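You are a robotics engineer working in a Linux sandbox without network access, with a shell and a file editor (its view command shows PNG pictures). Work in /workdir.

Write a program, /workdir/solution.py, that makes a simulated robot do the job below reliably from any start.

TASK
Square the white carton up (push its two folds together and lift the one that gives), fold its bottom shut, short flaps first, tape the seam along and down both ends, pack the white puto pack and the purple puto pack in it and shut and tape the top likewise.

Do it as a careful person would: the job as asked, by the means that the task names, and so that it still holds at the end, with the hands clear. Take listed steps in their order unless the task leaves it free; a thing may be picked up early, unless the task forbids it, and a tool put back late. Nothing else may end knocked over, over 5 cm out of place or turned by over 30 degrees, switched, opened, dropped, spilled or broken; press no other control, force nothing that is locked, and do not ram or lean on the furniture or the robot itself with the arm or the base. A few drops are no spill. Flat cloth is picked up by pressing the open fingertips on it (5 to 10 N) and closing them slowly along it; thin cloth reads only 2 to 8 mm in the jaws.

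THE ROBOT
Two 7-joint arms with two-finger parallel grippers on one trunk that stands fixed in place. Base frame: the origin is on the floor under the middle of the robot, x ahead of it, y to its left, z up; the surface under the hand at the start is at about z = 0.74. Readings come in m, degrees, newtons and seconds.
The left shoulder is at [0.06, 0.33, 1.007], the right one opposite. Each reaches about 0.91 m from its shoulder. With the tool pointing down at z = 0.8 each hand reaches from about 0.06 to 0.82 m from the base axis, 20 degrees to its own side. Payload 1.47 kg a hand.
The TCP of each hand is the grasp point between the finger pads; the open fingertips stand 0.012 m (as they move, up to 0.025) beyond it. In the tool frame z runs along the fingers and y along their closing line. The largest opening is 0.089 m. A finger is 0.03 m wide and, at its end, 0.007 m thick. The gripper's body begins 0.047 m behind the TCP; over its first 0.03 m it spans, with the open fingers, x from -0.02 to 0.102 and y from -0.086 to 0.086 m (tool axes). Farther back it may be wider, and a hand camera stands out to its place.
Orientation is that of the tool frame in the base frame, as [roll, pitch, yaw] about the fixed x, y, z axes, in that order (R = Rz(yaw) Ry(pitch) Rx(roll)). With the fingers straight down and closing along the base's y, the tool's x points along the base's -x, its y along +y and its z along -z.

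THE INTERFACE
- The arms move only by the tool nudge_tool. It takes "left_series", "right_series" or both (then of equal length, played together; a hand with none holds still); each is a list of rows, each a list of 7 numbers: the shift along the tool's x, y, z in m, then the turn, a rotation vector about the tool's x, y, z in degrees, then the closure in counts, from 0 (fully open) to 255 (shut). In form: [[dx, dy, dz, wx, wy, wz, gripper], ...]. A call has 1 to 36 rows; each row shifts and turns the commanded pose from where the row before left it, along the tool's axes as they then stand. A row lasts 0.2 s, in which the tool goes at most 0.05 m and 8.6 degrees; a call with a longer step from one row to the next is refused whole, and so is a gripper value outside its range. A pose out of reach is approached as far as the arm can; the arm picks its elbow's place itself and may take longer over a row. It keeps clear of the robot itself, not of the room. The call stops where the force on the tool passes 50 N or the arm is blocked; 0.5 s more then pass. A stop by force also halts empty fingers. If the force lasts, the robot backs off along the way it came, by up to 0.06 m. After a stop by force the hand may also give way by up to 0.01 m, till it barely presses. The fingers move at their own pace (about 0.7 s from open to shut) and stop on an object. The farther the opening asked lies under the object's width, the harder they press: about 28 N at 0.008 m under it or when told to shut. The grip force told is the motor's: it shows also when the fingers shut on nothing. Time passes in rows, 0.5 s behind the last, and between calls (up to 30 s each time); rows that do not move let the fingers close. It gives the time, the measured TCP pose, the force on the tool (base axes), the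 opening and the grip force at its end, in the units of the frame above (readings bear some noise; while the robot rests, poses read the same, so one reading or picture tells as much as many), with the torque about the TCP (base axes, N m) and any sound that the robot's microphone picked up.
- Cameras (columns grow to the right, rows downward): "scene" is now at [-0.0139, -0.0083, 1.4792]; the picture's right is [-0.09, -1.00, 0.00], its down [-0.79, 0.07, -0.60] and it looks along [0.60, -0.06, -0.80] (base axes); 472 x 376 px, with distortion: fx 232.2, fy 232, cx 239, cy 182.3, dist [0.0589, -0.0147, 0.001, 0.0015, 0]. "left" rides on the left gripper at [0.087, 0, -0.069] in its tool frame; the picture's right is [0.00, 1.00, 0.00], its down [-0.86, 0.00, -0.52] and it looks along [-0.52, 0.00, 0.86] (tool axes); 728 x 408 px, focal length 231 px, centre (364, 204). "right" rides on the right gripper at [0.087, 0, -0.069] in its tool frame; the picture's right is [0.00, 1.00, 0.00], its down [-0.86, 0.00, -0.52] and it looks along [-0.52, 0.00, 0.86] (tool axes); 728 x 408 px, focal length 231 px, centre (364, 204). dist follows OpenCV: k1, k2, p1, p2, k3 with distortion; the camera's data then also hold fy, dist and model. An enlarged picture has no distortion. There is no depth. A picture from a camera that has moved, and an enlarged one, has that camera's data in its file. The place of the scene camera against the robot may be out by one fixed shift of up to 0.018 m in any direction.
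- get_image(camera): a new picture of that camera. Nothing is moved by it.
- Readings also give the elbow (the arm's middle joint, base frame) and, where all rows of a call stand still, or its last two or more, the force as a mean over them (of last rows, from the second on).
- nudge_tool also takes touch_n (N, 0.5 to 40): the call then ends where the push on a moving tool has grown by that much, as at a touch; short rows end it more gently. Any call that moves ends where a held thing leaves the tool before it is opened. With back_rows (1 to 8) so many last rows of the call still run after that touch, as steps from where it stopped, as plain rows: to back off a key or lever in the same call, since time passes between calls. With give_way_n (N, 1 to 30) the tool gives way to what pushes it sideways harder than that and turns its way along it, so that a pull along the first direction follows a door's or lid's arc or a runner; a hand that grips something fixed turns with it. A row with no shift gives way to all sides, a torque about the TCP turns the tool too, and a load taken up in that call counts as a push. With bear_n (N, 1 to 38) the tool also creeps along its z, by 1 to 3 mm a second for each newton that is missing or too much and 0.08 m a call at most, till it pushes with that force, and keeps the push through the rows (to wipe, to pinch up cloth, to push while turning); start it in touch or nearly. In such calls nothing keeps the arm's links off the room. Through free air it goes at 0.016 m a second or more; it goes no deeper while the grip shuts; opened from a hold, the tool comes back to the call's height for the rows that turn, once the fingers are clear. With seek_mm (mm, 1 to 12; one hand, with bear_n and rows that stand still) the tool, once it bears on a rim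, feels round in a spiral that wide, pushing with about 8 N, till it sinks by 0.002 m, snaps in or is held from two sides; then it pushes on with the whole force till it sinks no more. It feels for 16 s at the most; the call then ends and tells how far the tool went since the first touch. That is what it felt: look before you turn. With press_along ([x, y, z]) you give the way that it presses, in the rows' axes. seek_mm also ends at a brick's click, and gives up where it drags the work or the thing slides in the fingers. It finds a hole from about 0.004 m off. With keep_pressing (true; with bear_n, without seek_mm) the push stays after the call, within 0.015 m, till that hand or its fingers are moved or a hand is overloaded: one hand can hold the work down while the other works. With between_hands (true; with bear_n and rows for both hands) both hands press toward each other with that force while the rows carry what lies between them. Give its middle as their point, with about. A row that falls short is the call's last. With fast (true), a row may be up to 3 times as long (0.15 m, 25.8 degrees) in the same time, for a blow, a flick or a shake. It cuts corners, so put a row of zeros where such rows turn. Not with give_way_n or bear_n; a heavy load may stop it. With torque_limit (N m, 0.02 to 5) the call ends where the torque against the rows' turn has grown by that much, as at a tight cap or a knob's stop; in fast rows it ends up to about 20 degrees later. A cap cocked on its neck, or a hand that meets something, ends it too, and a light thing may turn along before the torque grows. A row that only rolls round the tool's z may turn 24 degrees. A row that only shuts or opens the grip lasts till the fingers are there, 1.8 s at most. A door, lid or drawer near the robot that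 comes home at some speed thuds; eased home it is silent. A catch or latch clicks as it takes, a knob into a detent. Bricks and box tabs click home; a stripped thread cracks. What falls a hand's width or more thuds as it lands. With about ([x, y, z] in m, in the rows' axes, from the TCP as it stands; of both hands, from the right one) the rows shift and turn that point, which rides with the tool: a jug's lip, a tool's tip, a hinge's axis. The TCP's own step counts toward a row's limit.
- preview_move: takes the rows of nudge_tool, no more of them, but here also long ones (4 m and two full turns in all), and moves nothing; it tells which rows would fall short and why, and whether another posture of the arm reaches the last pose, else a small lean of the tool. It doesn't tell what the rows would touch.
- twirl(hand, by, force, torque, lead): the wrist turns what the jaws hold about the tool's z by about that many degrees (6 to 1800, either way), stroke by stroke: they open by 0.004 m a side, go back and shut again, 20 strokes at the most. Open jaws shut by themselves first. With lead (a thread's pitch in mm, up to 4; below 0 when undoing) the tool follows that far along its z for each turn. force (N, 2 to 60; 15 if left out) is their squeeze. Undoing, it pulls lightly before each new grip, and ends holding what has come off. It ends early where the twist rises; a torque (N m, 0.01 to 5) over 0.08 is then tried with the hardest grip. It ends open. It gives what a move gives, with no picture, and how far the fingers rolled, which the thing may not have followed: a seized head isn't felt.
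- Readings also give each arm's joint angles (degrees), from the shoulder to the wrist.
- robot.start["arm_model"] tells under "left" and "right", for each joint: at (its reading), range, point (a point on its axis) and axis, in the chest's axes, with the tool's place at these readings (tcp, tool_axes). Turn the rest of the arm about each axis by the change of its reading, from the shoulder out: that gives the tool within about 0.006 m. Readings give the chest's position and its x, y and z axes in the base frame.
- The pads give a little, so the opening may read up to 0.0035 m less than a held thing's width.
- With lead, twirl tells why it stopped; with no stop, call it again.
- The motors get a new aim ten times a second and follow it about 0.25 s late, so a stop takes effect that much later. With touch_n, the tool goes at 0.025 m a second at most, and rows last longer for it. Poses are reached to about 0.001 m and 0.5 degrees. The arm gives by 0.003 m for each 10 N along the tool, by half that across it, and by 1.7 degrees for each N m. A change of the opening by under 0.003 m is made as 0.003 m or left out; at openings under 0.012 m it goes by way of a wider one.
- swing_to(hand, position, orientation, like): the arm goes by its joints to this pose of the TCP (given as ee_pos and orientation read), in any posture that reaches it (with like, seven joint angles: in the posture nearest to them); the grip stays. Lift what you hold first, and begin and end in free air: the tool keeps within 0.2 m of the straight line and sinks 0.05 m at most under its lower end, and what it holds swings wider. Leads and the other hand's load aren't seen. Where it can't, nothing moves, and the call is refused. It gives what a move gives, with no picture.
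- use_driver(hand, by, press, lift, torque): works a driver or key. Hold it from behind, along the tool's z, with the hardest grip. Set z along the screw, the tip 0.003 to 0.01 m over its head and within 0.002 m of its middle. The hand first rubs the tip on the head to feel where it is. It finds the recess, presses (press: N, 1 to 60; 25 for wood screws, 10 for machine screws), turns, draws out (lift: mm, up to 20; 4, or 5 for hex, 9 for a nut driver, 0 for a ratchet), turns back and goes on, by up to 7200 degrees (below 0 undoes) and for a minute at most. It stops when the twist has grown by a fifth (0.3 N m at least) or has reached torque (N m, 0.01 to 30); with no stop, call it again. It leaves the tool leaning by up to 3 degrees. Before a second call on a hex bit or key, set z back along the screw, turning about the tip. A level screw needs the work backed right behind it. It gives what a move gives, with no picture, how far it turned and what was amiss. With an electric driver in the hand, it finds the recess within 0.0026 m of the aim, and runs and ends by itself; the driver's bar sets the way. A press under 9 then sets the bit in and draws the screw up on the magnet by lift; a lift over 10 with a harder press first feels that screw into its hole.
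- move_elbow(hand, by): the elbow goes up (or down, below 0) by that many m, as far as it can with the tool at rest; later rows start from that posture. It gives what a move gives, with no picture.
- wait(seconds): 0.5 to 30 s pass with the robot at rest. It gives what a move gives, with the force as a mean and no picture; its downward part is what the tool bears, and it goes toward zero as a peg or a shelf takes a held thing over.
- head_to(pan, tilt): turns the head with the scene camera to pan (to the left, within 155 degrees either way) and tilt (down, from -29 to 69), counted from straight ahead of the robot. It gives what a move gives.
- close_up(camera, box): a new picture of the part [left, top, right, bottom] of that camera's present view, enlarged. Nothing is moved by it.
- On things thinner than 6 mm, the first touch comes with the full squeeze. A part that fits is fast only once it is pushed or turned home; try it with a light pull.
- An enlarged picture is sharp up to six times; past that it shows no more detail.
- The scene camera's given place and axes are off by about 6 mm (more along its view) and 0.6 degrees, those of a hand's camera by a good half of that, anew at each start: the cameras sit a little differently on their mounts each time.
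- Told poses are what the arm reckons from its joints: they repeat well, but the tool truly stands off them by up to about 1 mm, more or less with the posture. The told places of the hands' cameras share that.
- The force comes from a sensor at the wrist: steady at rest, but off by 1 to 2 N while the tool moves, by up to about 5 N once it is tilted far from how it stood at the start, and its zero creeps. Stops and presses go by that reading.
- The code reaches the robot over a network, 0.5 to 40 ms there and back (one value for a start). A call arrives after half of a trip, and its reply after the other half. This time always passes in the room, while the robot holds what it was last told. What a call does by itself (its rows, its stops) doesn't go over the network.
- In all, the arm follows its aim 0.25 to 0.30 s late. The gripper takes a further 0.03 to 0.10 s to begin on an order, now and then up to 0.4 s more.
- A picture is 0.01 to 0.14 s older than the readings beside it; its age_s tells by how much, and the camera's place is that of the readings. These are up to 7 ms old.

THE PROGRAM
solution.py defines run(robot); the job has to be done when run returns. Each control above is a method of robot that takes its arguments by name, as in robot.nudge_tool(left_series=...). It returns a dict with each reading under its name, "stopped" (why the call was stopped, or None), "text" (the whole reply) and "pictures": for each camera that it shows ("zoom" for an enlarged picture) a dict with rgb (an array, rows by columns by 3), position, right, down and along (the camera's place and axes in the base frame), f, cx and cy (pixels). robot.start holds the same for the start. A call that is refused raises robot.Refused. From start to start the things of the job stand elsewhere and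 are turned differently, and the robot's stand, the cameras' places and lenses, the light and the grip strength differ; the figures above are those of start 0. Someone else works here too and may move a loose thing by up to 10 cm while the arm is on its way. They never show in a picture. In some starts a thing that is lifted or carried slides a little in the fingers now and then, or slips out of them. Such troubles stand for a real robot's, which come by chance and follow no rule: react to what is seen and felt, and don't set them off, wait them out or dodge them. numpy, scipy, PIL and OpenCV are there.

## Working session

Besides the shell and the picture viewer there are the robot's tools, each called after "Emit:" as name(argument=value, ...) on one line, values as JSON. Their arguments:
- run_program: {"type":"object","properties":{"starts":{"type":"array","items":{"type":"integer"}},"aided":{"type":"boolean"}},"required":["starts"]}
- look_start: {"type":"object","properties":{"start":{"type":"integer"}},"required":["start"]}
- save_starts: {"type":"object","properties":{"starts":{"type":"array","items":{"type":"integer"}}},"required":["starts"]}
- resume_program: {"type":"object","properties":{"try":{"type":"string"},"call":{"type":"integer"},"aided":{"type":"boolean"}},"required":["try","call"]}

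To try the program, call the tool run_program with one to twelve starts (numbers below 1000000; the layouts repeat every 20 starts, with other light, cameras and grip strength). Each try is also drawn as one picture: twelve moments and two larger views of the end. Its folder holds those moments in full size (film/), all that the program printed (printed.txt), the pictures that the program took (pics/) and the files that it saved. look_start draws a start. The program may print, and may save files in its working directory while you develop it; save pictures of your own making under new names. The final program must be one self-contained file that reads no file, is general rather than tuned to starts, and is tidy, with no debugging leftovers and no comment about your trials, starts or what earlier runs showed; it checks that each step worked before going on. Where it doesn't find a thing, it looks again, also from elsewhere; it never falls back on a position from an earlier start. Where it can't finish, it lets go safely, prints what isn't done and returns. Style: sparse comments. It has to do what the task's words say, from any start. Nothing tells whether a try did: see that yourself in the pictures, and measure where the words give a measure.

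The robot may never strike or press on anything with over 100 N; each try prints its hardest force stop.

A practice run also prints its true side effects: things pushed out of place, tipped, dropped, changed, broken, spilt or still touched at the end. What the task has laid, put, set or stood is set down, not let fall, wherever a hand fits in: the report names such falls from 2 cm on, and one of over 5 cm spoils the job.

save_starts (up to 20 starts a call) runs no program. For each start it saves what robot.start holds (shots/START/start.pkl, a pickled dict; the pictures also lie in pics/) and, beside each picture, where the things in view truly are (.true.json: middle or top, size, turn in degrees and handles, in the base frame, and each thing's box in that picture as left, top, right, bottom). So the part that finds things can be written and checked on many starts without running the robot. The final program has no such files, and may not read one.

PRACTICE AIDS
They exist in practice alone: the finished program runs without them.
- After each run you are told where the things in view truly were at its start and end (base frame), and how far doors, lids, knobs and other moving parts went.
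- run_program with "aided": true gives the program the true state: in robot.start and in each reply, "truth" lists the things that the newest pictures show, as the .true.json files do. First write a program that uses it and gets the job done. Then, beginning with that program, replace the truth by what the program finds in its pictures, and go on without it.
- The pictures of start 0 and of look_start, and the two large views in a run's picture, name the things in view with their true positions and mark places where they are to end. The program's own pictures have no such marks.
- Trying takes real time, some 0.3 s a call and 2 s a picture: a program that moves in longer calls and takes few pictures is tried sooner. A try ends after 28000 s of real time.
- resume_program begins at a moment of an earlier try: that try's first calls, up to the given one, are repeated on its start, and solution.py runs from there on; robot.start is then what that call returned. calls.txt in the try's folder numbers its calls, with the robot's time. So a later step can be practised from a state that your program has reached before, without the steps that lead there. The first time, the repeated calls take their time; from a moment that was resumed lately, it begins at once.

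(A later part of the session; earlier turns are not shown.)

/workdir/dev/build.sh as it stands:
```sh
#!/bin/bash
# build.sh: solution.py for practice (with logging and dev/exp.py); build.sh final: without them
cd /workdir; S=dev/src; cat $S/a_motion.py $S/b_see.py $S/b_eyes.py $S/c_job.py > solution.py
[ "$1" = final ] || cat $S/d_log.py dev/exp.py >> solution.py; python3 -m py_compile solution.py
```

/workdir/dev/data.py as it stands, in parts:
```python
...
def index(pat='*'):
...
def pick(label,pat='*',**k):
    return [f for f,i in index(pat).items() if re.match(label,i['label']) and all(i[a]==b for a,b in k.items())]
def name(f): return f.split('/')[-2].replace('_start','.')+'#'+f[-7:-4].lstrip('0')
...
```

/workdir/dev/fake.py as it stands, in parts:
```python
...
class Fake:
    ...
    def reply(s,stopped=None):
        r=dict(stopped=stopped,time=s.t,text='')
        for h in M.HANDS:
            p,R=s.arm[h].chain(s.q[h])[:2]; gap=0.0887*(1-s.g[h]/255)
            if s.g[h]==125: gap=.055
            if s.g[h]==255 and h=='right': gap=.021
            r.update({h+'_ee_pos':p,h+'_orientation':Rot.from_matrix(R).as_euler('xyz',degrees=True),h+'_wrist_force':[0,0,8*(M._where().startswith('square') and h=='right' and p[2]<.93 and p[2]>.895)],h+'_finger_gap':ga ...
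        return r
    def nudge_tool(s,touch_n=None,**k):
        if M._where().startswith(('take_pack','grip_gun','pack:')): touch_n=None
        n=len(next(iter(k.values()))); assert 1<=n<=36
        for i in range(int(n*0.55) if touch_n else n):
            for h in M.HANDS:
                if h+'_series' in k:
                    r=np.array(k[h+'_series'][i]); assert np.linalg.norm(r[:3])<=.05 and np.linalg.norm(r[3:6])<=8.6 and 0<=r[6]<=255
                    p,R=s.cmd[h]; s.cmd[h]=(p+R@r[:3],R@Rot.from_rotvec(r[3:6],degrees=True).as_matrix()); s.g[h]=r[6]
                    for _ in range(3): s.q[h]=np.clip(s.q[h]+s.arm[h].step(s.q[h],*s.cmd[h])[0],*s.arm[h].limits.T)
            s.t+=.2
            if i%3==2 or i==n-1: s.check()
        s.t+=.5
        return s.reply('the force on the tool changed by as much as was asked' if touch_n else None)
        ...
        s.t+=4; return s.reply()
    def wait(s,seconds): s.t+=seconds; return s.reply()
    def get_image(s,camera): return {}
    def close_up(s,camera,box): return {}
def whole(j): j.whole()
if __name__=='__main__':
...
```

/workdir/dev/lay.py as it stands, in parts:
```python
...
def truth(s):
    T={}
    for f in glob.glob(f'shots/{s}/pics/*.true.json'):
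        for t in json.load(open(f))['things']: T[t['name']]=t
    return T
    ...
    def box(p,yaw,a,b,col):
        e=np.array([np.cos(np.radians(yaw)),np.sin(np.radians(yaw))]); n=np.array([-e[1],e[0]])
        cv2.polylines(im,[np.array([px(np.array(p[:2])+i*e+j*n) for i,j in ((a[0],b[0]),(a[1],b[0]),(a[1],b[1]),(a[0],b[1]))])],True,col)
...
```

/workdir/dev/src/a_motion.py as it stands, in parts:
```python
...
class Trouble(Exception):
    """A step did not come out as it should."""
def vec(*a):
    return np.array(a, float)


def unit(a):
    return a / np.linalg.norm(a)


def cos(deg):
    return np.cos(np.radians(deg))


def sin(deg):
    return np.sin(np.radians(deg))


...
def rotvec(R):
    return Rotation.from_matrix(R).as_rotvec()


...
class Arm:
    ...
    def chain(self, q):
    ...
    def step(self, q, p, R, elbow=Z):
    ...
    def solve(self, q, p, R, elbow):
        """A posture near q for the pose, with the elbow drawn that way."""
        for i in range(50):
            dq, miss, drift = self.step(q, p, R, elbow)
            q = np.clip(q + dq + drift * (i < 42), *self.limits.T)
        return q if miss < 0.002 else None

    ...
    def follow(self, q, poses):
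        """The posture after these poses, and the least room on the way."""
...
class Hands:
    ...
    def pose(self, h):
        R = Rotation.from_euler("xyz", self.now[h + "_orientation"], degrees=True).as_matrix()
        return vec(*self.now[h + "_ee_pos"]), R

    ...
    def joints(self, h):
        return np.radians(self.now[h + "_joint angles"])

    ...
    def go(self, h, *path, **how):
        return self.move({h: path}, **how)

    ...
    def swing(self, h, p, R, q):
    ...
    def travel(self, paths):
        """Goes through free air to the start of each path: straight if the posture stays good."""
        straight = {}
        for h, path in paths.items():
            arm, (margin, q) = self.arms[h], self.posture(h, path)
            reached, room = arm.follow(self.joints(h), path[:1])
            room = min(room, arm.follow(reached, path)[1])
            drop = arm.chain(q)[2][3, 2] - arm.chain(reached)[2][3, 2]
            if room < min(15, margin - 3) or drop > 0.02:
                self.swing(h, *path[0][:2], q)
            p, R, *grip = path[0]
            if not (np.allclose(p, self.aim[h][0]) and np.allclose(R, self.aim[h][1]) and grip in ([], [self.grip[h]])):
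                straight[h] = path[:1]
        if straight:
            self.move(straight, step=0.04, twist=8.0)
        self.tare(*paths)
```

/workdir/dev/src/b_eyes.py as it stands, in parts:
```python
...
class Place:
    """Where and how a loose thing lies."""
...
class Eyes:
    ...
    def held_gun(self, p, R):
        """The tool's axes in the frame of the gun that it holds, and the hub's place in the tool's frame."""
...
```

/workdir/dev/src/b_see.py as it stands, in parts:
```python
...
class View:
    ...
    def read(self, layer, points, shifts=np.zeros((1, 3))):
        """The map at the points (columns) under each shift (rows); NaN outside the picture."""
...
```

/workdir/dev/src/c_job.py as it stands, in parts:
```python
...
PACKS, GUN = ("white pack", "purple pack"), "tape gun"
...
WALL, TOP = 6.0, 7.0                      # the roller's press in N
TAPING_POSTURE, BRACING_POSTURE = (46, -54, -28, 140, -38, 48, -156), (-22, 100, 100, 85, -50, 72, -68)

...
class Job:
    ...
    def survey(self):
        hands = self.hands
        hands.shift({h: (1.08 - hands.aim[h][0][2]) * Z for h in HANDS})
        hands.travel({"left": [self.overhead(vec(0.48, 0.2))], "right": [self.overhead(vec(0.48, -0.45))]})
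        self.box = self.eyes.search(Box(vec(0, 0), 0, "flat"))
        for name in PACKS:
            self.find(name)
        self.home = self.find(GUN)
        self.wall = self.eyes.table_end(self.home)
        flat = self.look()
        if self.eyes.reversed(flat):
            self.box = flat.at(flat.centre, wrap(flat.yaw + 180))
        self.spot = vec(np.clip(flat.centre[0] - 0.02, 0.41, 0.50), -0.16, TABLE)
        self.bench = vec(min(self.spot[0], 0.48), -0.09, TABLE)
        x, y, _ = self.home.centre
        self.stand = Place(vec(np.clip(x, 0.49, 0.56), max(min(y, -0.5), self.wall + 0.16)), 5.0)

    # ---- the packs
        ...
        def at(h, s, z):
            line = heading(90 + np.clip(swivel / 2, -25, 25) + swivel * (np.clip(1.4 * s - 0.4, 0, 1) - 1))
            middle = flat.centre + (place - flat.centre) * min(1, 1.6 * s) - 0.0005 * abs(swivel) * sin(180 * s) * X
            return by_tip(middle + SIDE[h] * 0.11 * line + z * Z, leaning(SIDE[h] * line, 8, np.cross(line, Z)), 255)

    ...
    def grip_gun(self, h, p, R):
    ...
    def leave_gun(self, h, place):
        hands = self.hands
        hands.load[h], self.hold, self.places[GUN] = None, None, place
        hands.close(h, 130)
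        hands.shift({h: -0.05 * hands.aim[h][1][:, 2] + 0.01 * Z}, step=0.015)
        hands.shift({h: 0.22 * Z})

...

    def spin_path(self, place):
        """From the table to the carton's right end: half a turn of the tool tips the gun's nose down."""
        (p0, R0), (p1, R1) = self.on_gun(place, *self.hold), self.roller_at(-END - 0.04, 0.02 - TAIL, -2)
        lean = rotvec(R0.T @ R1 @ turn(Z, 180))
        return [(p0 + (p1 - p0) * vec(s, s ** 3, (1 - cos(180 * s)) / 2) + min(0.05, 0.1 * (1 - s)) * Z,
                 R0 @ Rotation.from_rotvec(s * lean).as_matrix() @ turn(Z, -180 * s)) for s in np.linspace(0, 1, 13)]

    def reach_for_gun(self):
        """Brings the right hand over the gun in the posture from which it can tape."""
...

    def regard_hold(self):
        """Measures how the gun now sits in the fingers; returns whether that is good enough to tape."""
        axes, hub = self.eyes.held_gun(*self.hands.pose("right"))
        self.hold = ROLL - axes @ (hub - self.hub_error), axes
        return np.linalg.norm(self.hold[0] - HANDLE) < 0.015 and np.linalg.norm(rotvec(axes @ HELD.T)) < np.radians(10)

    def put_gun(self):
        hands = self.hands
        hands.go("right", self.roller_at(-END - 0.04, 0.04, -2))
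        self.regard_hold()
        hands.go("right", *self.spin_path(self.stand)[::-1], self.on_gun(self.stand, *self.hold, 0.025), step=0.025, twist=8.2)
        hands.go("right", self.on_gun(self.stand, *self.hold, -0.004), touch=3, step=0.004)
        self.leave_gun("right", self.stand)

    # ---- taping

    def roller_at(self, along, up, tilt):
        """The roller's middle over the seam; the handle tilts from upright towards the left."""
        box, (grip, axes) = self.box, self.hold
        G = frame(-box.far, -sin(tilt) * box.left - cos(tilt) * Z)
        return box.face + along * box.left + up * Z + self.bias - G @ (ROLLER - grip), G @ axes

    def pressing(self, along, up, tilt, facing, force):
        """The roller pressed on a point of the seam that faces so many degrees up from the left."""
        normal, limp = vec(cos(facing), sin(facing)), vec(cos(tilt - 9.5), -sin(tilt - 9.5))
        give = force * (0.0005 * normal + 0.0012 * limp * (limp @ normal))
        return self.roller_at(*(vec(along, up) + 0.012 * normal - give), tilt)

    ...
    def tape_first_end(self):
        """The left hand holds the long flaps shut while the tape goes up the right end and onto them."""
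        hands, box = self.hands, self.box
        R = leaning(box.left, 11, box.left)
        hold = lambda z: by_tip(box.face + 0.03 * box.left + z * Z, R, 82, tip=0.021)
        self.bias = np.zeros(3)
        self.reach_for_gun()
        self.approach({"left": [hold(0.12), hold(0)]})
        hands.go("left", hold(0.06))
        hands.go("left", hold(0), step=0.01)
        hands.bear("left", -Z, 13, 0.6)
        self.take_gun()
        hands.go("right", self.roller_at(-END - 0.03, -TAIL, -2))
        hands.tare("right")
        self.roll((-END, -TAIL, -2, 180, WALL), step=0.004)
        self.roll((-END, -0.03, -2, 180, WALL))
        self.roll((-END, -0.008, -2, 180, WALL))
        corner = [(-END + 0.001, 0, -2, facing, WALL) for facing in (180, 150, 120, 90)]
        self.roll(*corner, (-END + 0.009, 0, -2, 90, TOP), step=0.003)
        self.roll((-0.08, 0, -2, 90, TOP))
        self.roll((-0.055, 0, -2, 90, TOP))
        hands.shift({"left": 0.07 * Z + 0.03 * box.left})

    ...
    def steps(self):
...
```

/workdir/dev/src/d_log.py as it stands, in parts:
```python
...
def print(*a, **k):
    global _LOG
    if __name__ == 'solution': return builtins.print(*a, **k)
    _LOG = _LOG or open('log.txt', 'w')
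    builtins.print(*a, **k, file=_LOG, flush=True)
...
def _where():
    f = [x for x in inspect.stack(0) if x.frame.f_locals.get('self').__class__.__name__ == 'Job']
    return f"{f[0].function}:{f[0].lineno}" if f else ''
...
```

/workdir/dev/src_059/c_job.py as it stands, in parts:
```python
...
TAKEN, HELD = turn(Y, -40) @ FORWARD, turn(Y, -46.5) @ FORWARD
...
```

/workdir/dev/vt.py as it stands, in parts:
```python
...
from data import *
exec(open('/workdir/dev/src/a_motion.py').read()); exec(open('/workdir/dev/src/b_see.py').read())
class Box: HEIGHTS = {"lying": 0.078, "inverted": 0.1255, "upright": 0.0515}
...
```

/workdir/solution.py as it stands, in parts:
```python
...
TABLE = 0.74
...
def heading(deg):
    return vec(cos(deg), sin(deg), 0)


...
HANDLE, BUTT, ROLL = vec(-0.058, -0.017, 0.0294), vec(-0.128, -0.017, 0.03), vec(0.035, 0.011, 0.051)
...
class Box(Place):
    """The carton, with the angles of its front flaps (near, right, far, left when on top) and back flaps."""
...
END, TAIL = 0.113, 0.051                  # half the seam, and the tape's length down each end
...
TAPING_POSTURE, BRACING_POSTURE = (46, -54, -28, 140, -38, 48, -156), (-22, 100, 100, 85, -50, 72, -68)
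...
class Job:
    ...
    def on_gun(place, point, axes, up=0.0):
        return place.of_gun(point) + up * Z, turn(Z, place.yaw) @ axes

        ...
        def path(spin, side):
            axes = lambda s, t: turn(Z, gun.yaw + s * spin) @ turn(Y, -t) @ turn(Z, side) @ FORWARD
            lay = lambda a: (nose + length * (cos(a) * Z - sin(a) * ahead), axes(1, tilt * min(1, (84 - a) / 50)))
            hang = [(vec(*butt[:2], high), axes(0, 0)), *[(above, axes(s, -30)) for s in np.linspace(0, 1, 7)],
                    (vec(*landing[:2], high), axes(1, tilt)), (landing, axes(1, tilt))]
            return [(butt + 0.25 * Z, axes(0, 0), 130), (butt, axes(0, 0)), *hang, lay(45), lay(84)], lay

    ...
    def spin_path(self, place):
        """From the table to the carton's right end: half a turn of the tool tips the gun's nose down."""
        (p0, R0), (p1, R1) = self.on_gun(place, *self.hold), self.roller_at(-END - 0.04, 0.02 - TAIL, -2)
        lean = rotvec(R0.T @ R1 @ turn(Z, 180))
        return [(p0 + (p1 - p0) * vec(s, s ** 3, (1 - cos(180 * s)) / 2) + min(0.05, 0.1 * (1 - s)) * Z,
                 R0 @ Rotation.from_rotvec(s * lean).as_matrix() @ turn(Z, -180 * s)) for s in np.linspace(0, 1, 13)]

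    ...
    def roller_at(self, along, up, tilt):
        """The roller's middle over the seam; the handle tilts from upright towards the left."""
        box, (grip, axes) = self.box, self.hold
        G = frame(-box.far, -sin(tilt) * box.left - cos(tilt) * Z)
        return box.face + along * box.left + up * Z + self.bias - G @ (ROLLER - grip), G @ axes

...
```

```bash
cd /workdir/dev && python3 - <<'EOF'
s=open('fake.py').read()
s=s[:s.index('def whole(j)')]
s=s.replace("if M._where().startswith(('take_pack','grip_gun','pack:')): touch_n=None","if M._where().startswith(('take_pack','grip_gun','pack:','set_pack')): touch_n=None")
s=s.replace("if s.g[h]==255 and h=='right': gap=.021","if s.g[h]==255: gap=.021")
s=s.replace("    def wait(s,seconds)","    def move_elbow(s,hand,by): return s.reply()\n    def wait(s,seconds)")
s+='''
WALLS={0:-.734,1:-.739,2:-.826,3:-.632,4:-.634,5:-.782,6:-.636,7:-.635,8:-.747,9:-.783,10:-.633,11:-.733,12:-.738,13:-.636,14:-.788,15:-.69,16:-.682,17:-.784,18:-.684,19:-.681}
G={1:(.57,-.511,13),3:(.36,-.416,0),5:(.472,-.606,22),12:(.48,-.55,20),15:(.598,-.514,25)}
def setup(n):
    r=Fake(n); r.wall=WALLS[n]; j=M.Job(r); E=j.eyes; T=r.T
    if 'red tape gun' not in T: T['red tape gun']=dict(centre=G[n][:2],yaw=G[n][2])
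    def thing(name,*a,**k):
        t=T['red tape gun' if name==M.GUN else name.replace(' ',' puto ')]
        return j.places.get(name) or M.Place(t['centre'],t['yaw'])
    a,b=(np.array(T['white carton '+k]['centre']) for k in ('left wall','back wall')); u=M.unit((b-a)*[1,1,0])
    E.thing=thing; E.carton=lambda *g:g[0]; E.search=lambda box:box.at(a+.111*u,np.degrees(np.arctan2(u[1],u[0]))+90)
    E.moved=E.reversed=lambda b:False; E.flap=lambda *a:60; E.taped=lambda b:b.flaps==M.SHUT; E.inside=lambda *a:True
    E.table_end=lambda g:r.wall; E.held_gun=lambda p,R:(M.HELD,M.HELD.T@(M.ROLL-M.HANDLE))
    j.roll=lambda *st,step=.006:j.hands.go('right',*[j.pressing(*x) for x in st],step=step,twist=4); j.hands.bear=lambda *a:None
    return r,j
def report(n,r,fn):
    import io,contextlib
    o=io.StringIO()
    with contextlib.redirect_stdout(o):
        try: fn(); e=''
        except M.Trouble as x: e=str(x)+' | '+(o.getvalue().splitlines() or [''])[-1]
    open(f'/tmp/fake{n}.txt','w').write(o.getvalue())
    return ' '.join(map(str,(n,f'{r.t:.0f}s',o.getvalue().count('SW'),'swings',e,[(k[1],round(float(v[0]),3),*v[1:]) for k,v in r.worst.items() if v[0]<{'lim':8,'clr':.015,'arms':.015}[k[1]]])))
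def whole(n):
    r,j=setup(n)
    return report(n,r,lambda:[step(*how) for _,step,*how in j.steps()])
if __name__=='__main__':
    from multiprocessing import Pool
    with Pool(2) as P:
        for o in P.imap(whole,map(int,sys.argv[1:])): print(o,flush=True)
'''
open('fake.py','w').write(s)
EOF
cd /workdir; time python3 dev/fake.py 0 1 3 5 7 10 14 15 2>&1 | cut -c1-420
```

```text
0 252s 8 swings the right arm's swing fell short | 252 reach_for_gun:1106 SW r[0.5037 -0.522 0.8194] F[0 0 0] q[ 76 -44 -107 153 15 -21 -69]   []
1 235s 7 swings the right arm's swing fell short | 235 reach_for_gun:1106 SW r[0.5128 -0.5405 0.8248] F[0 0 0] q[ 73 -44 -108 147 7 -9 -85]   [('lim', 0.0, 'right', 7, 'survey:700'), ('lim', 0.0, 'right', 2, 'find:666'), ('clr', -0.006, 'el-wall', 'right', 'find:666')]
3 668s 21 swings  [('lim', 0.0, 'left', 7, 'look:681'), ('clr', -0.061, 'el-wall', 'right', 'grip_gun:993'), ('clr', -0.056, 'el-wall', 'right', 'leave_gun:1001'), ('lim', 0.0, 'left', 7, 'approach:693'), ('clr', -0.01, 'el-wall', 'right', 'take_gun:1116'), ('clr', -0.053, 'el-wall', 'right', 'put_gun:1131')]
5 664s 19 swings  [('lim', 0.0, 'left', 7, 'look:681'), ('lim', 0.0, 'left', 7, 'approach:693')]
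7 236s 7 swings the right arm's swing fell short | 236 reach_for_gun:1106 SW r[0.5247 -0.4902 0.8249] F[0 0 0] q[ 78 -43 -106 150 11 -13 -85]   [('lim', 0.0, 'right', 7, 'survey:700'), ('clr', -0.108, 'el-wall', 'right', 'survey:700'), ('lim', 0.0, 'right', 7, 'find:666'), ('clr', -0.108, 'el-wall', 'right', 'find:666'), ('clr', -0.025, 'el-wall', 'right', 'reach_for_gun:1106')]
10 246s 7 swings the right arm's swing fell short | 246 reach_for_gun:1106 SW r[0.4909 -0.495 0.8195] F[0 0 0] q[ 75 -43 -104 157 16 -26 -68]   [('clr', -0.023, 'el-wall', 'right', 'reach_for_gun:1106')]
14 671s 19 swings  [('lim', 0.0, 'left', 7, 'look:681'), ('lim', 0.0, 'left', 7, 'approach:693')]
15 247s 7 swings the right arm's swing fell short | 247 reach_for_gun:1106 SW r[0.5034 -0.5359 0.8249] F[0 0 0] q[ 74 -42 -107 151 11 -18 -81]   []
real	0m57.383s
user	1m41.260s
sys	0m1.037s
```

```bash
cd /workdir && python3 - <<'EOF'
s=open('dev/src/a_motion.py').read()
s=s.replace('''            if room < min(15, margin - 3) or drop > 0.02:
''','''            half_turn = np.linalg.norm(rotvec(path[0][1] @ self.aim[h][1].T)) > 2.9
            if room < min(15, margin - 3) or drop > 0.02 or half_turn:
''')
open('dev/src/a_motion.py','w').write(s)
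EOF
dev/build.sh; cat > dev/ik12.py <<'EOF'
import sys; sys.path.insert(0,'/workdir/dev')
from fake import *
from solution import *
np.set_printoptions(precision=2,suppress=True,linewidth=200)
r,j=setup(0); arm=j.hands.arms['right']; j.hold=(HANDLE,HELD); j.bias=np.zeros(3)
for sx,gx,gy,st in ((.41,.49,-.47,'inverted'),(.5,.56,-.47,'upright'),(.5,.56,-.6,'inverted'),(.41,.49,-.6,'upright'),(.46,.53,-.5,'inverted')):
    j.box=Box(vec(sx,-.16),0,st); P=Place(vec(gx,gy),5); sp=j.spin_path(P); pick=j.on_gun(P,HANDLE,HELD)
    qt=arm.solve(np.radians(TAPING_POSTURE),*sp[-1],0*Z); print(sx,gx,gy,st,'tape',np.degrees(qt).round(),arm.chain(qt)[2][3])
    stroke=[j.roller_at(-END-.012,-TAIL,-2),j.roller_at(-END,.012,-2),j.roller_at(-.055,.012,-2),j.roller_at(.095,.012,50),j.roller_at(END+.012,0,50),j.roller_at(END+.012,-TAIL,50),j.roller_at(END+.03,-TAIL,32),j.roller_at(END+.04,.04,32),j.roller_at(0,.04,10),j.roller_at(-END-.04,.04,-2)]
    for aside in (60,40,20,0,-20):
        q=arm.solve(np.radians([0,0,0,110,0,70,0]),*pick,cos(aside)*Z+sin(aside)*Y)
        if q is None: continue
        q1,m1=arm.follow(q,sp); q2,m2=arm.follow(q1,stroke); q3,m3=arm.follow(q2,sp[::-1]+[pick])
        print('  ',aside,np.degrees(q).round(),arm.chain(q)[2][3],'->',np.degrees(q1).round(),arm.chain(q1)[2][3],np.round([m1,m2,m3]),arm.chain(q3)[2][3])
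EOF
python3 dev/ik12.py
```

```text
0.41 0.49 -0.47 inverted tape [  32.  -68.  -29.  157.  -45.   47. -151.] [-0.14 -0.49  1.16]
   20 [ 125.  -30. -175.  158.  -49.  -49.  -11.] [ 0.17 -0.48  1.23] -> [ 122.  -11. -176.  159.  -67.  -41.  -18.] [ 0.12 -0.42  1.28] [-1. -1.  1.] [ 0.17 -0.49  1.23]
   0 [ 124.  -30. -175.  158.  -49.  -49.  -11.] [ 0.17 -0.49  1.23] -> [ 122.  -11. -176.  159.  -67.  -41.  -18.] [ 0.12 -0.42  1.28] [-1. -1.  2.] [ 0.16 -0.49  1.23]
   -20 [ 103.  -32. -154.  160.  -41.  -42.  -23.] [ 0.13 -0.52  1.23] -> [ 111.   42. -153.  136. -123.  -59.  -64.] [ 0.03 -0.17  1.26] [ 20. -90. -90.] [ 0.   -0.2   1.27]
0.5 0.56 -0.47 upright tape [  35.  -38.  -44.  154.  -56.   18. -143.] [-0.04 -0.44  1.26]
   60 [ 21.  69. -64. 138. -46. -85.  47.] [ 0.34 -0.28  1.09] -> [ 32.  75. -90. 138. -58. -95.  10.] [ 0.33 -0.22  1.08] [ -0. -18. -20.] [ 0.3  -0.15  1.  ]
   40 [  6.  48. -48. 142. -51. -69.  30.] [ 0.31 -0.34  1.17] -> [  75.   52. -119.  138.  -91.  -69.  -80.] [ 0.16 -0.13  1.21] [ 26. -90. -81.] [ 0.06 -0.48  1.26]
   20 [-17.  36. -24. 145. -51. -55.  14.] [ 0.26 -0.41  1.22] -> [  -2.  -14.   -7.  127. -164.  -24.  -21.] [ 0.04 -0.34  1.3 ] [11. -4.  1.] [ 0.26 -0.41  1.21]
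   0 [-44.  32.   3. 148. -45. -45.  -2.] [ 0.21 -0.47  1.23] -> [ -32.  -15.   15.  130. -142.  -27.  -44.] [ 0.05 -0.3   1.3 ] [ 32. -90.   7.] [ 0.21 -0.46  1.23]
   -20 [-66.  35.  27. 150. -34. -38. -19.] [ 0.17 -0.51  1.22] -> [ -63.  -20.   38.  134. -121.  -34.  -64.] [ 0.06 -0.26  1.3 ] [ 23. -90. -90.] [ 0.15 -0.57  1.15]
0.5 0.56 -0.6 inverted tape [  39.  -45.  -38.  146.  -47.   34. -149.] [-0.06 -0.47  1.24]
   60 [  26.   62.  -73.  132.  125.   79. -122.] [ 0.32 -0.26  1.13] -> [  42.   66. -103.  136.  109.   90. -175.] [ 0.29 -0.19  1.14] [ -0. -58. -62.] [ 0.14 -0.05  1.04]
   40 [  14.   42.  -59.  130.  116.   61. -131.] [ 0.28 -0.32  1.21] -> [  52.   26.  -98.  134.   90.   53. -181.] [ 0.18 -0.27  1.27] [ -6. -56. -59.] [ 0.03 -0.08  1.17]
   20 [  -8.   29.  -35.  129.  109.   46. -137.] [ 0.24 -0.38  1.24] -> [   3.   -2.  -40.  136.   72.   28. -176.] [ 0.09 -0.36  1.3 ] [ -1. -12. -16.] [-0.07 -0.32  1.28]
   0 [ -38.   25.   -3.  128.  105.   33. -142.] [ 0.19 -0.44  1.25] -> [ -34.   -2.   -3.  135.   73.   29. -176.] [ 0.09 -0.36  1.3 ] [ -1. -30. -33.] [-0.06 -0.26  1.27]
   -20 [ -68.   28.   29.  127.  101.   21. -146.] [ 0.15 -0.49  1.24] -> [ -69.   -2.   32.  135.   74.   30. -177.] [ 0.1  -0.35  1.3 ] [ -2. -47. -49.] [-0.03 -0.17  1.24]
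0.41 0.49 -0.6 upright tape [  26.  -65.  -36.  168.  -54.   34. -149.] [-0.15 -0.47  1.17]
   60 [ 127.  -19. -175.  137.  101.   35. -147.] [ 0.15 -0.44  1.27] -> [ 127.   -6. -175.  141.   90.   34. -162.] [ 0.11 -0.39  1.29] [ -0. -44. -48.] [-0.13 -0.19  1.19]
   40 [  64.  -61. -104.  130.  101.  -15. -175.] [-0.01 -0.59  1.14] -> [  59.  -66.  -93.  129.  107.  -27. -180.] [-0.03 -0.59  1.12] [ -25. -103. -113.] [ 0.03 -0.55  1.2 ]
   20 [ 127.  -19. -175.  137.  101.   35. -147.] [ 0.15 -0.44  1.27] -> [ 128.    3. -175.  144.   82.   34. -180.] [ 0.09 -0.36  1.3 ] [ -5. -44. -48.] [-0.13 -0.19  1.19]
   0 [ 116.  -20. -163.  137.  100.   31. -148.] [ 0.14 -0.45  1.27] -> [ 115.    3. -162.  144.   82.   35. -180.] [ 0.09 -0.36  1.3 ] [ -5. -49. -53.] [-0.12 -0.16  1.18]
   -20 [  61.  -53. -113.  147.   14.  -10.  -90.] [-0.02 -0.57  1.17] -> [  53.  -45. -104.  149.   16.   -3.  -85.] [-0.03 -0.53  1.2 ] [ -6.   7. -15.] [-0.02 -0.57  1.17]
0.46 0.53 -0.5 inverted tape [  35.  -55.  -34.  151.  -47.   39. -150.] [-0.1  -0.48  1.21]
   20 [ 126.  -32. -175.  148.  -53.  -44.   -2.] [ 0.18 -0.49  1.23] -> [ 124.  -17. -176.  148.  -70.  -38.  -11.] [ 0.14 -0.44  1.27] [-1. -1.  3.] [ 0.17 -0.5   1.23]
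   0 [ 126.  -32. -175.  148.  -53.  -44.   -2.] [ 0.18 -0.49  1.23] -> [ 124.  -17. -176.  148.  -70.  -38.  -11.] [ 0.14 -0.44  1.27] [-1. -1.  3.] [ 0.17 -0.5   1.23]
   -20 [ 106.  -35. -155.  150.  -46.  -37.  -16.] [ 0.14 -0.52  1.22] -> [ 113.   31. -147.  128. -126.  -51.  -56.] [ 0.04 -0.21  1.28] [ 17. -90.   3.] [ 0.12 -0.53  1.22]
```

```bash
cd /workdir && grep -h "grip_gun.*SW\|take_gun\|first_end.*SW\|put_gun.*SW" runs/059_start{21,30,25}/log.txt | sed 's/ F\[[^]]*\]//' | cut -c1-110 | head -0; cat > dev/ik13.py <<'EOF'
import sys; sys.path.insert(0,'/workdir/dev')
from fake import *
from solution import *
np.set_printoptions(precision=2,suppress=True,linewidth=200)
r,j=setup(0); arm=j.hands.arms['right']; j.hold=(HANDLE,HELD); j.bias=np.zeros(3)
PTS=np.array([(.153,-.05,0),(.153,-.05,.057),(-.153,-.017,.03)]+[(*(ROLL[:2]+.055*heading(a)[:2]),z) for a in range(0,360,45) for z in (0,.055)])
def sweep(q0,q1,box):
    lo=[9,9,9,9,0,0]
    for s in np.linspace(0,1,30):
        p,R,P,_=arm.chain(q0+s*(q1-q0)); W=p+(PTS-HANDLE)@(R@HELD.T).T
        d=np.maximum(abs(W-box.centre)-[.08,.113,box.top[2]-TABLE+.03],0)
        lo=[min(lo[0],W[:,2].min()-TABLE),min(lo[1],np.linalg.norm(d,axis=1).min()),min(lo[2],W[:,1].min()),min(lo[3],P[3,1]),max(lo[4],W[:,0].max()),max(lo[5],W[:,2].min()-TABLE)]
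    return np.array(lo)
for sx,gx,gy,st in ((.41,.49,-.47,'inverted'),(.41,.49,-.47,'upright'),(.5,.56,-.47,'upright'),(.5,.56,-.6,'inverted'),(.41,.49,-.6,'upright'),(.46,.53,-.5,'inverted')):
    j.box=Box(vec(sx,-.16),0,st); P=Place(vec(gx,gy),5); pick=j.on_gun(P,HANDLE,HELD); S=j.roller_at(-END-.06,.04,-2)
    qt=arm.solve(np.radians(TAPING_POSTURE),*S,0*Z); print(sx,gx,gy,st,'tape',np.degrees(qt).round())
    for seed in ((30,-20,-30,145,-20,-30,0),(-17,36,-24,145,-51,-55,14),(60,-20,-70,145,-30,-30,-20)):
        q=arm.solve(np.radians(seed),*pick,Z)
        if q is None: continue
        H=(vec(pick[0][0],-.42,TABLE+.2),pick[1]); q1,m=arm.follow(q,[j.on_gun(P,HANDLE,HELD,.1),H])
        print('  ',np.degrees(q).round(),round(m),np.degrees(q1).round(),sweep(q1,qt,j.box))
EOF
python3 dev/ik13.py
```

```text
0.41 0.49 -0.47 inverted tape [  36.  -66.  -27.  145.  -40.   57. -155.]
   [-50.  30.   0. 158. -50. -51.  -8.] 22 [-52. -16.   7. 158. -94. -36.  57.] [ 0.17  0.06 -0.48 -0.49  0.7   0.28]
   [-54.  30.   4. 158. -49. -50. -10.] 22 [-57. -16.  12. 158. -94. -37.  57.] [ 0.17  0.06 -0.48 -0.49  0.7   0.29]
   [ 123.  -30. -174.  158.  -48.  -49.  -11.] 3 [ 120.   16. -165.  158.  -93.  -38.   56.] [-0.05  0.   -0.46 -0.52  0.66  0.21]
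0.41 0.49 -0.47 upright tape [  31.  -69.  -32.  157.  -46.   47. -154.]
   [-50.  30.   0. 158. -50. -51.  -8.] 22 [-52. -16.   7. 158. -94. -36.  57.] [ 0.13  0.06 -0.49 -0.49  0.68  0.23]
   [-54.  30.   4. 158. -49. -50. -10.] 22 [-57. -16.  12. 158. -94. -37.  57.] [ 0.13  0.06 -0.49 -0.49  0.68  0.23]
   [ 123.  -30. -174.  158.  -48.  -49.  -11.] 3 [ 120.   16. -165.  158.  -93.  -38.   56.] [-0.06  0.   -0.45 -0.52  0.65  0.17]
0.5 0.56 -0.47 upright tape [  39.  -47.  -41.  146.  -47.   33. -152.]
   [-44.  32.   3. 148. -45. -45.  -2.] 32 [-49.  -5.  14. 147. -88. -29.  58.] [ 0.13  0.05 -0.48 -0.47  0.74  0.22]
   [-44.  32.   4. 148. -45. -45.  -2.] 32 [-51.  -5.  15. 147. -88. -29.  58.] [ 0.13  0.06 -0.48 -0.47  0.74  0.22]
   [ 134.  -32. -174.  148.  -44.  -44.   -3.] 3 [ 126.    5. -162.  147.  -88.  -30.   58.] [-0.01  0.   -0.45 -0.49  0.72  0.17]
0.5 0.56 -0.6 inverted tape [  42.  -48.  -36.  135.  -41.   45. -155.]
   [ 118.  -41. -175.  122.  -80.  -38.   22.] -2 [ 120.  -27. -177.  118. -101.  -39.   50.] [ 0.07  0.02 -0.64 -0.53  0.8   0.21]
   [-59.  41.   2. 122. -80. -40.  23.] 13 [-47.  -5.  11. 147. -88. -29.  58.] [ 0.17  0.05 -0.47 -0.48  0.75  0.28]
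   [  79.  -52. -131.  134.  -45.  -12.  -30.] -17 [  61.  -48. -108.  138.  -43.    3.  -26.] [ 0.1   0.01 -0.64 -0.55  0.74  0.21]
0.41 0.49 -0.6 upright tape [  31.  -69.  -32.  157.  -46.   47. -154.]
   [ 109.  -38. -175.  131.  -83.  -41.   15.] -1 [ 111.  -22. -176.  128. -102.  -43.   42.] [ 0.01  0.01 -0.64 -0.55  0.7   0.14]
   [-67.  38.   1. 131. -82. -43.  15.] 13 [-56. -16.  10. 158. -94. -37.  57.] [ 0.13  0.06 -0.49 -0.49  0.68  0.23]
   [  62.  -52. -123.  146.  -28.  -10.  -55.] -6 [ 43. -46. -99. 149. -26.   4. -47.] [ 0.1   0.01 -0.64 -0.52  0.67  0.15]
0.46 0.53 -0.5 inverted tape [  39.  -56.  -32.  140.  -41.   50. -155.]
   [-52.  32.   3. 148. -54. -45.  -1.] 29 [-53. -10.  14. 152. -89. -32.  57.] [ 0.17  0.06 -0.48 -0.49  0.73  0.28]
   [-53.  32.   4. 148. -54. -45.  -2.] 29 [-54. -10.  15. 152. -89. -33.  57.] [ 0.17  0.06 -0.48 -0.49  0.73  0.28]
   [ 125.  -32. -174.  148.  -53.  -44.   -3.] 2 [ 123.   10. -163.  152.  -89.  -33.   57.] [-0.02  0.   -0.46 -0.5   0.7   0.21]
```

```bash
cd /workdir && cat > dev/t15.py <<'EOF'
import sys; sys.path.insert(0,'/workdir/dev')
from fake import *
print(list(truth(0)))
for n in range(20):
    T=truth(n); L=[t for k,t in T.items() if 'leaflet' in k or 'instr' in k or 'sheet' in k]
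    a,b=(np.array(T['white carton '+k]['centre']) for k in ('left wall','back wall')); c=a+.111*M.unit((b-a)*[1,1,0]); sx=np.clip(c[0]-.02,.41,.5)
    print(n,round(c[0],2),round(sx,2),[(round(t['centre'][0]-sx,2),t['centre'][1],t['yaw']) for t in L],WALLS[n])
EOF
python3 dev/t15.py | cut -c1-400
```

```text
['white carton', 'white puto pack', 'white carton inside', 'purple puto pack', 'white carton front bottom flap', 'white carton back bottom flap', 'white carton left bottom flap', 'white carton back wall', 'white carton left wall', 'white carton front top flap', 'white carton back top flap', 'white carton left top flap', 'red tape gun']
0 0.47 0.45 [] -0.734
1 0.48 0.46 [] -0.739
2 0.38 0.41 [(np.float64(0.3), -0.232, -88.0)] -0.826
3 0.37 0.41 [(np.float64(0.32), -0.09, -90.0)] -0.632
4 0.47 0.45 [] -0.634
5 0.35 0.41 [(np.float64(0.34), -0.157, -89.0)] -0.782
6 0.52 0.5 [] -0.636
7 0.52 0.5 [(np.float64(0.34), 0.035, -92.0)] -0.635
8 0.5 0.48 [] -0.747
9 0.59 0.5 [] -0.783
10 0.54 0.5 [] -0.633
11 0.37 0.41 [(np.float64(0.3), -0.129, -74.0)] -0.733
12 0.39 0.41 [(np.float64(0.3), -0.187, -92.0)] -0.738
13 0.4 0.41 [(np.float64(0.41), -0.116, -105.0)] -0.636
14 0.4 0.41 [(np.float64(0.35), -0.111, -102.0)] -0.788
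15 0.58 0.5 [] -0.69
16 0.52 0.5 [] -0.682
17 0.52 0.5 [(np.float64(0.33), -0.268, -106.0)] -0.784
18 0.46 0.44 [(np.float64(0.31), -0.047, -99.0)] -0.684
19 0.49 0.47 [] -0.681
```

```bash
cd /workdir && python3 - <<'EOF'
s=open('dev/src/c_job.py').read()
a=s.index("    def spin_path(self, place):"); b=s.index("    def regard_hold(self):")
s=s[:a]+'''    def swing_gun(self, pose, posture, elbow):
        q = self.hands.arms["right"].solve(np.radians(posture), *pose, elbow)
        if q is None:
            raise Trouble("out of the right arm's reach")
        self.hands.swing("right", *pose, q)

    def take_gun(self):
        """Takes the gun and swings it, nose down, to the carton's right end."""
        hands, gun, self.hold = self.hands, self.places[GUN], (HANDLE, HELD)
        self.grip_gun("right", *self.on_gun(gun, *self.hold))
        axes, hub = self.eyes.held_gun(*hands.pose("right"))
        self.hub_error = hub - axes.T @ (ROLL - HANDLE)
        if np.linalg.norm(self.hub_error) > 0.025:
            self.leave_gun("right", gun)
            raise Trouble("the tape gun's handle is gripped in the wrong place")
        hands.go("right", self.on_gun(gun, *self.hold, 0.09), self.raised, step=0.04)
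        self.raised_posture = hands.joints("right")
        self.swing_gun(self.roller_at(-END - 0.06, 0.04, -2), TAPING_POSTURE, 0 * Z)
        if not self.regard_hold():
            raise Trouble("the tape gun has slid in the fingers")

'''+s[b:]
a=s.index("    def put_gun(self):"); b=s.index("    # ---- taping")
s=s[:a]+'''    def put_gun(self):
        hands = self.hands
        if np.linalg.norm(rotvec(hands.aim["right"][1] @ HELD.T)) > 1.5:
            hands.go("right", self.roller_at(-END - 0.06, 0.04, -2), step=0.04)
            hands.swing("right", *self.raised, self.raised_posture)
        self.regard_hold()
        hands.go("right", *[self.on_gun(self.stand, *self.hold, up) for up in (0.09, 0.02)], step=0.04)
        hands.go("right", self.on_gun(self.stand, *self.hold, -0.004), touch=3, step=0.004)
        self.leave_gun("right", self.stand)

'''+s[b:]
s=s.replace("        self.reach_for_gun()\n","        self.swing_gun(self.on_gun(self.places[GUN], HANDLE, HELD, 0.2), TAKING_POSTURE, Z)\n")
s=s.replace('''        hands.go("right", self.roller_at(-END - 0.03, -TAIL, -2))
        hands.tare''','''        hands.go("right", self.roller_at(-END - 0.04, -0.01, -2), self.roller_at(-END - 0.03, -TAIL, -2))
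        hands.tare''')
s=s.replace("TAPING_POSTURE, BRACING_POSTURE = (46, -54, -28, 140, -38, 48, -156), (-22, 100, 100, 85, -50, 72, -68)","""TAKING_POSTURE = (-50, 5, 5, 150, -70, -35, 30)
TAPING_POSTURE = (46, -54, -28, 140, -38, 48, -156)
BRACING_POSTURE = (-22, 100, 100, 85, -50, 72, -68)""")
s=s.replace('''        x, y, _ = self.home.centre
        self.stand = Place(vec(np.clip(x, 0.49, 0.56), max(min(y, -0.5), self.wall + 0.16)), 5.0)
''','''        self.stand = Place(vec(np.clip(self.home.centre[0], 0.49, self.spot[0] + 0.08), max(-0.5, self.wall + 0.16)), 5.0)
        self.raised = vec(self.spot[0] - 0.01, -0.42, TABLE + 0.22), HELD
''')
open('dev/src/c_job.py','w').write(s)
EOF
dev/build.sh; time python3 dev/fake.py 0 1 2 3 5 7 9 10 14 15 2>&1 | cut -c1-420
```

```text
0 663s 26 swings  [('clr', 0.005, 'fing-wall', 'right', 'look:684')]
1 658s 26 swings  [('clr', 0.013, 'fing-wall', 'right', 'look:684')]
2 665s 26 swings  []
3 665s 28 swings  [('clr', -0.094, 'fing-wall', 'right', 'look:684'), ('clr', -0.078, 'cam-wall', 'right', 'swing_gun:1099')]
5 669s 28 swings  []
7 624s 24 swings  [('clr', -0.074, 'fing-wall', 'right', 'look:684'), ('clr', -0.0, 'fore-wall', 'right', 'approach:696'), ('clr', -0.07, 'cam-wall', 'right', 'swing_gun:1099'), ('clr', -0.0, 'fore-wall', 'right', 'tape_first_end:1167'), ('clr', 0.001, 'fore-wall', 'right', 'grip_gun:993'), ('clr', 0.004, 'fore-wall', 'right', 'take_gun:1110')]
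9 657s 25 swings  []
10 648s 24 swings  [('clr', -0.084, 'fing-wall', 'right', 'look:684'), ('clr', -0.078, 'cam-wall', 'right', 'swing_gun:1099')]
14 672s 27 swings  []
15 656s 25 swings  [('clr', -0.03, 'fing-wall', 'right', 'look:684'), ('clr', -0.026, 'cam-wall', 'right', 'swing_gun:1099')]
real	1m45.508s
user	3m23.700s
sys	0m2.163s
```

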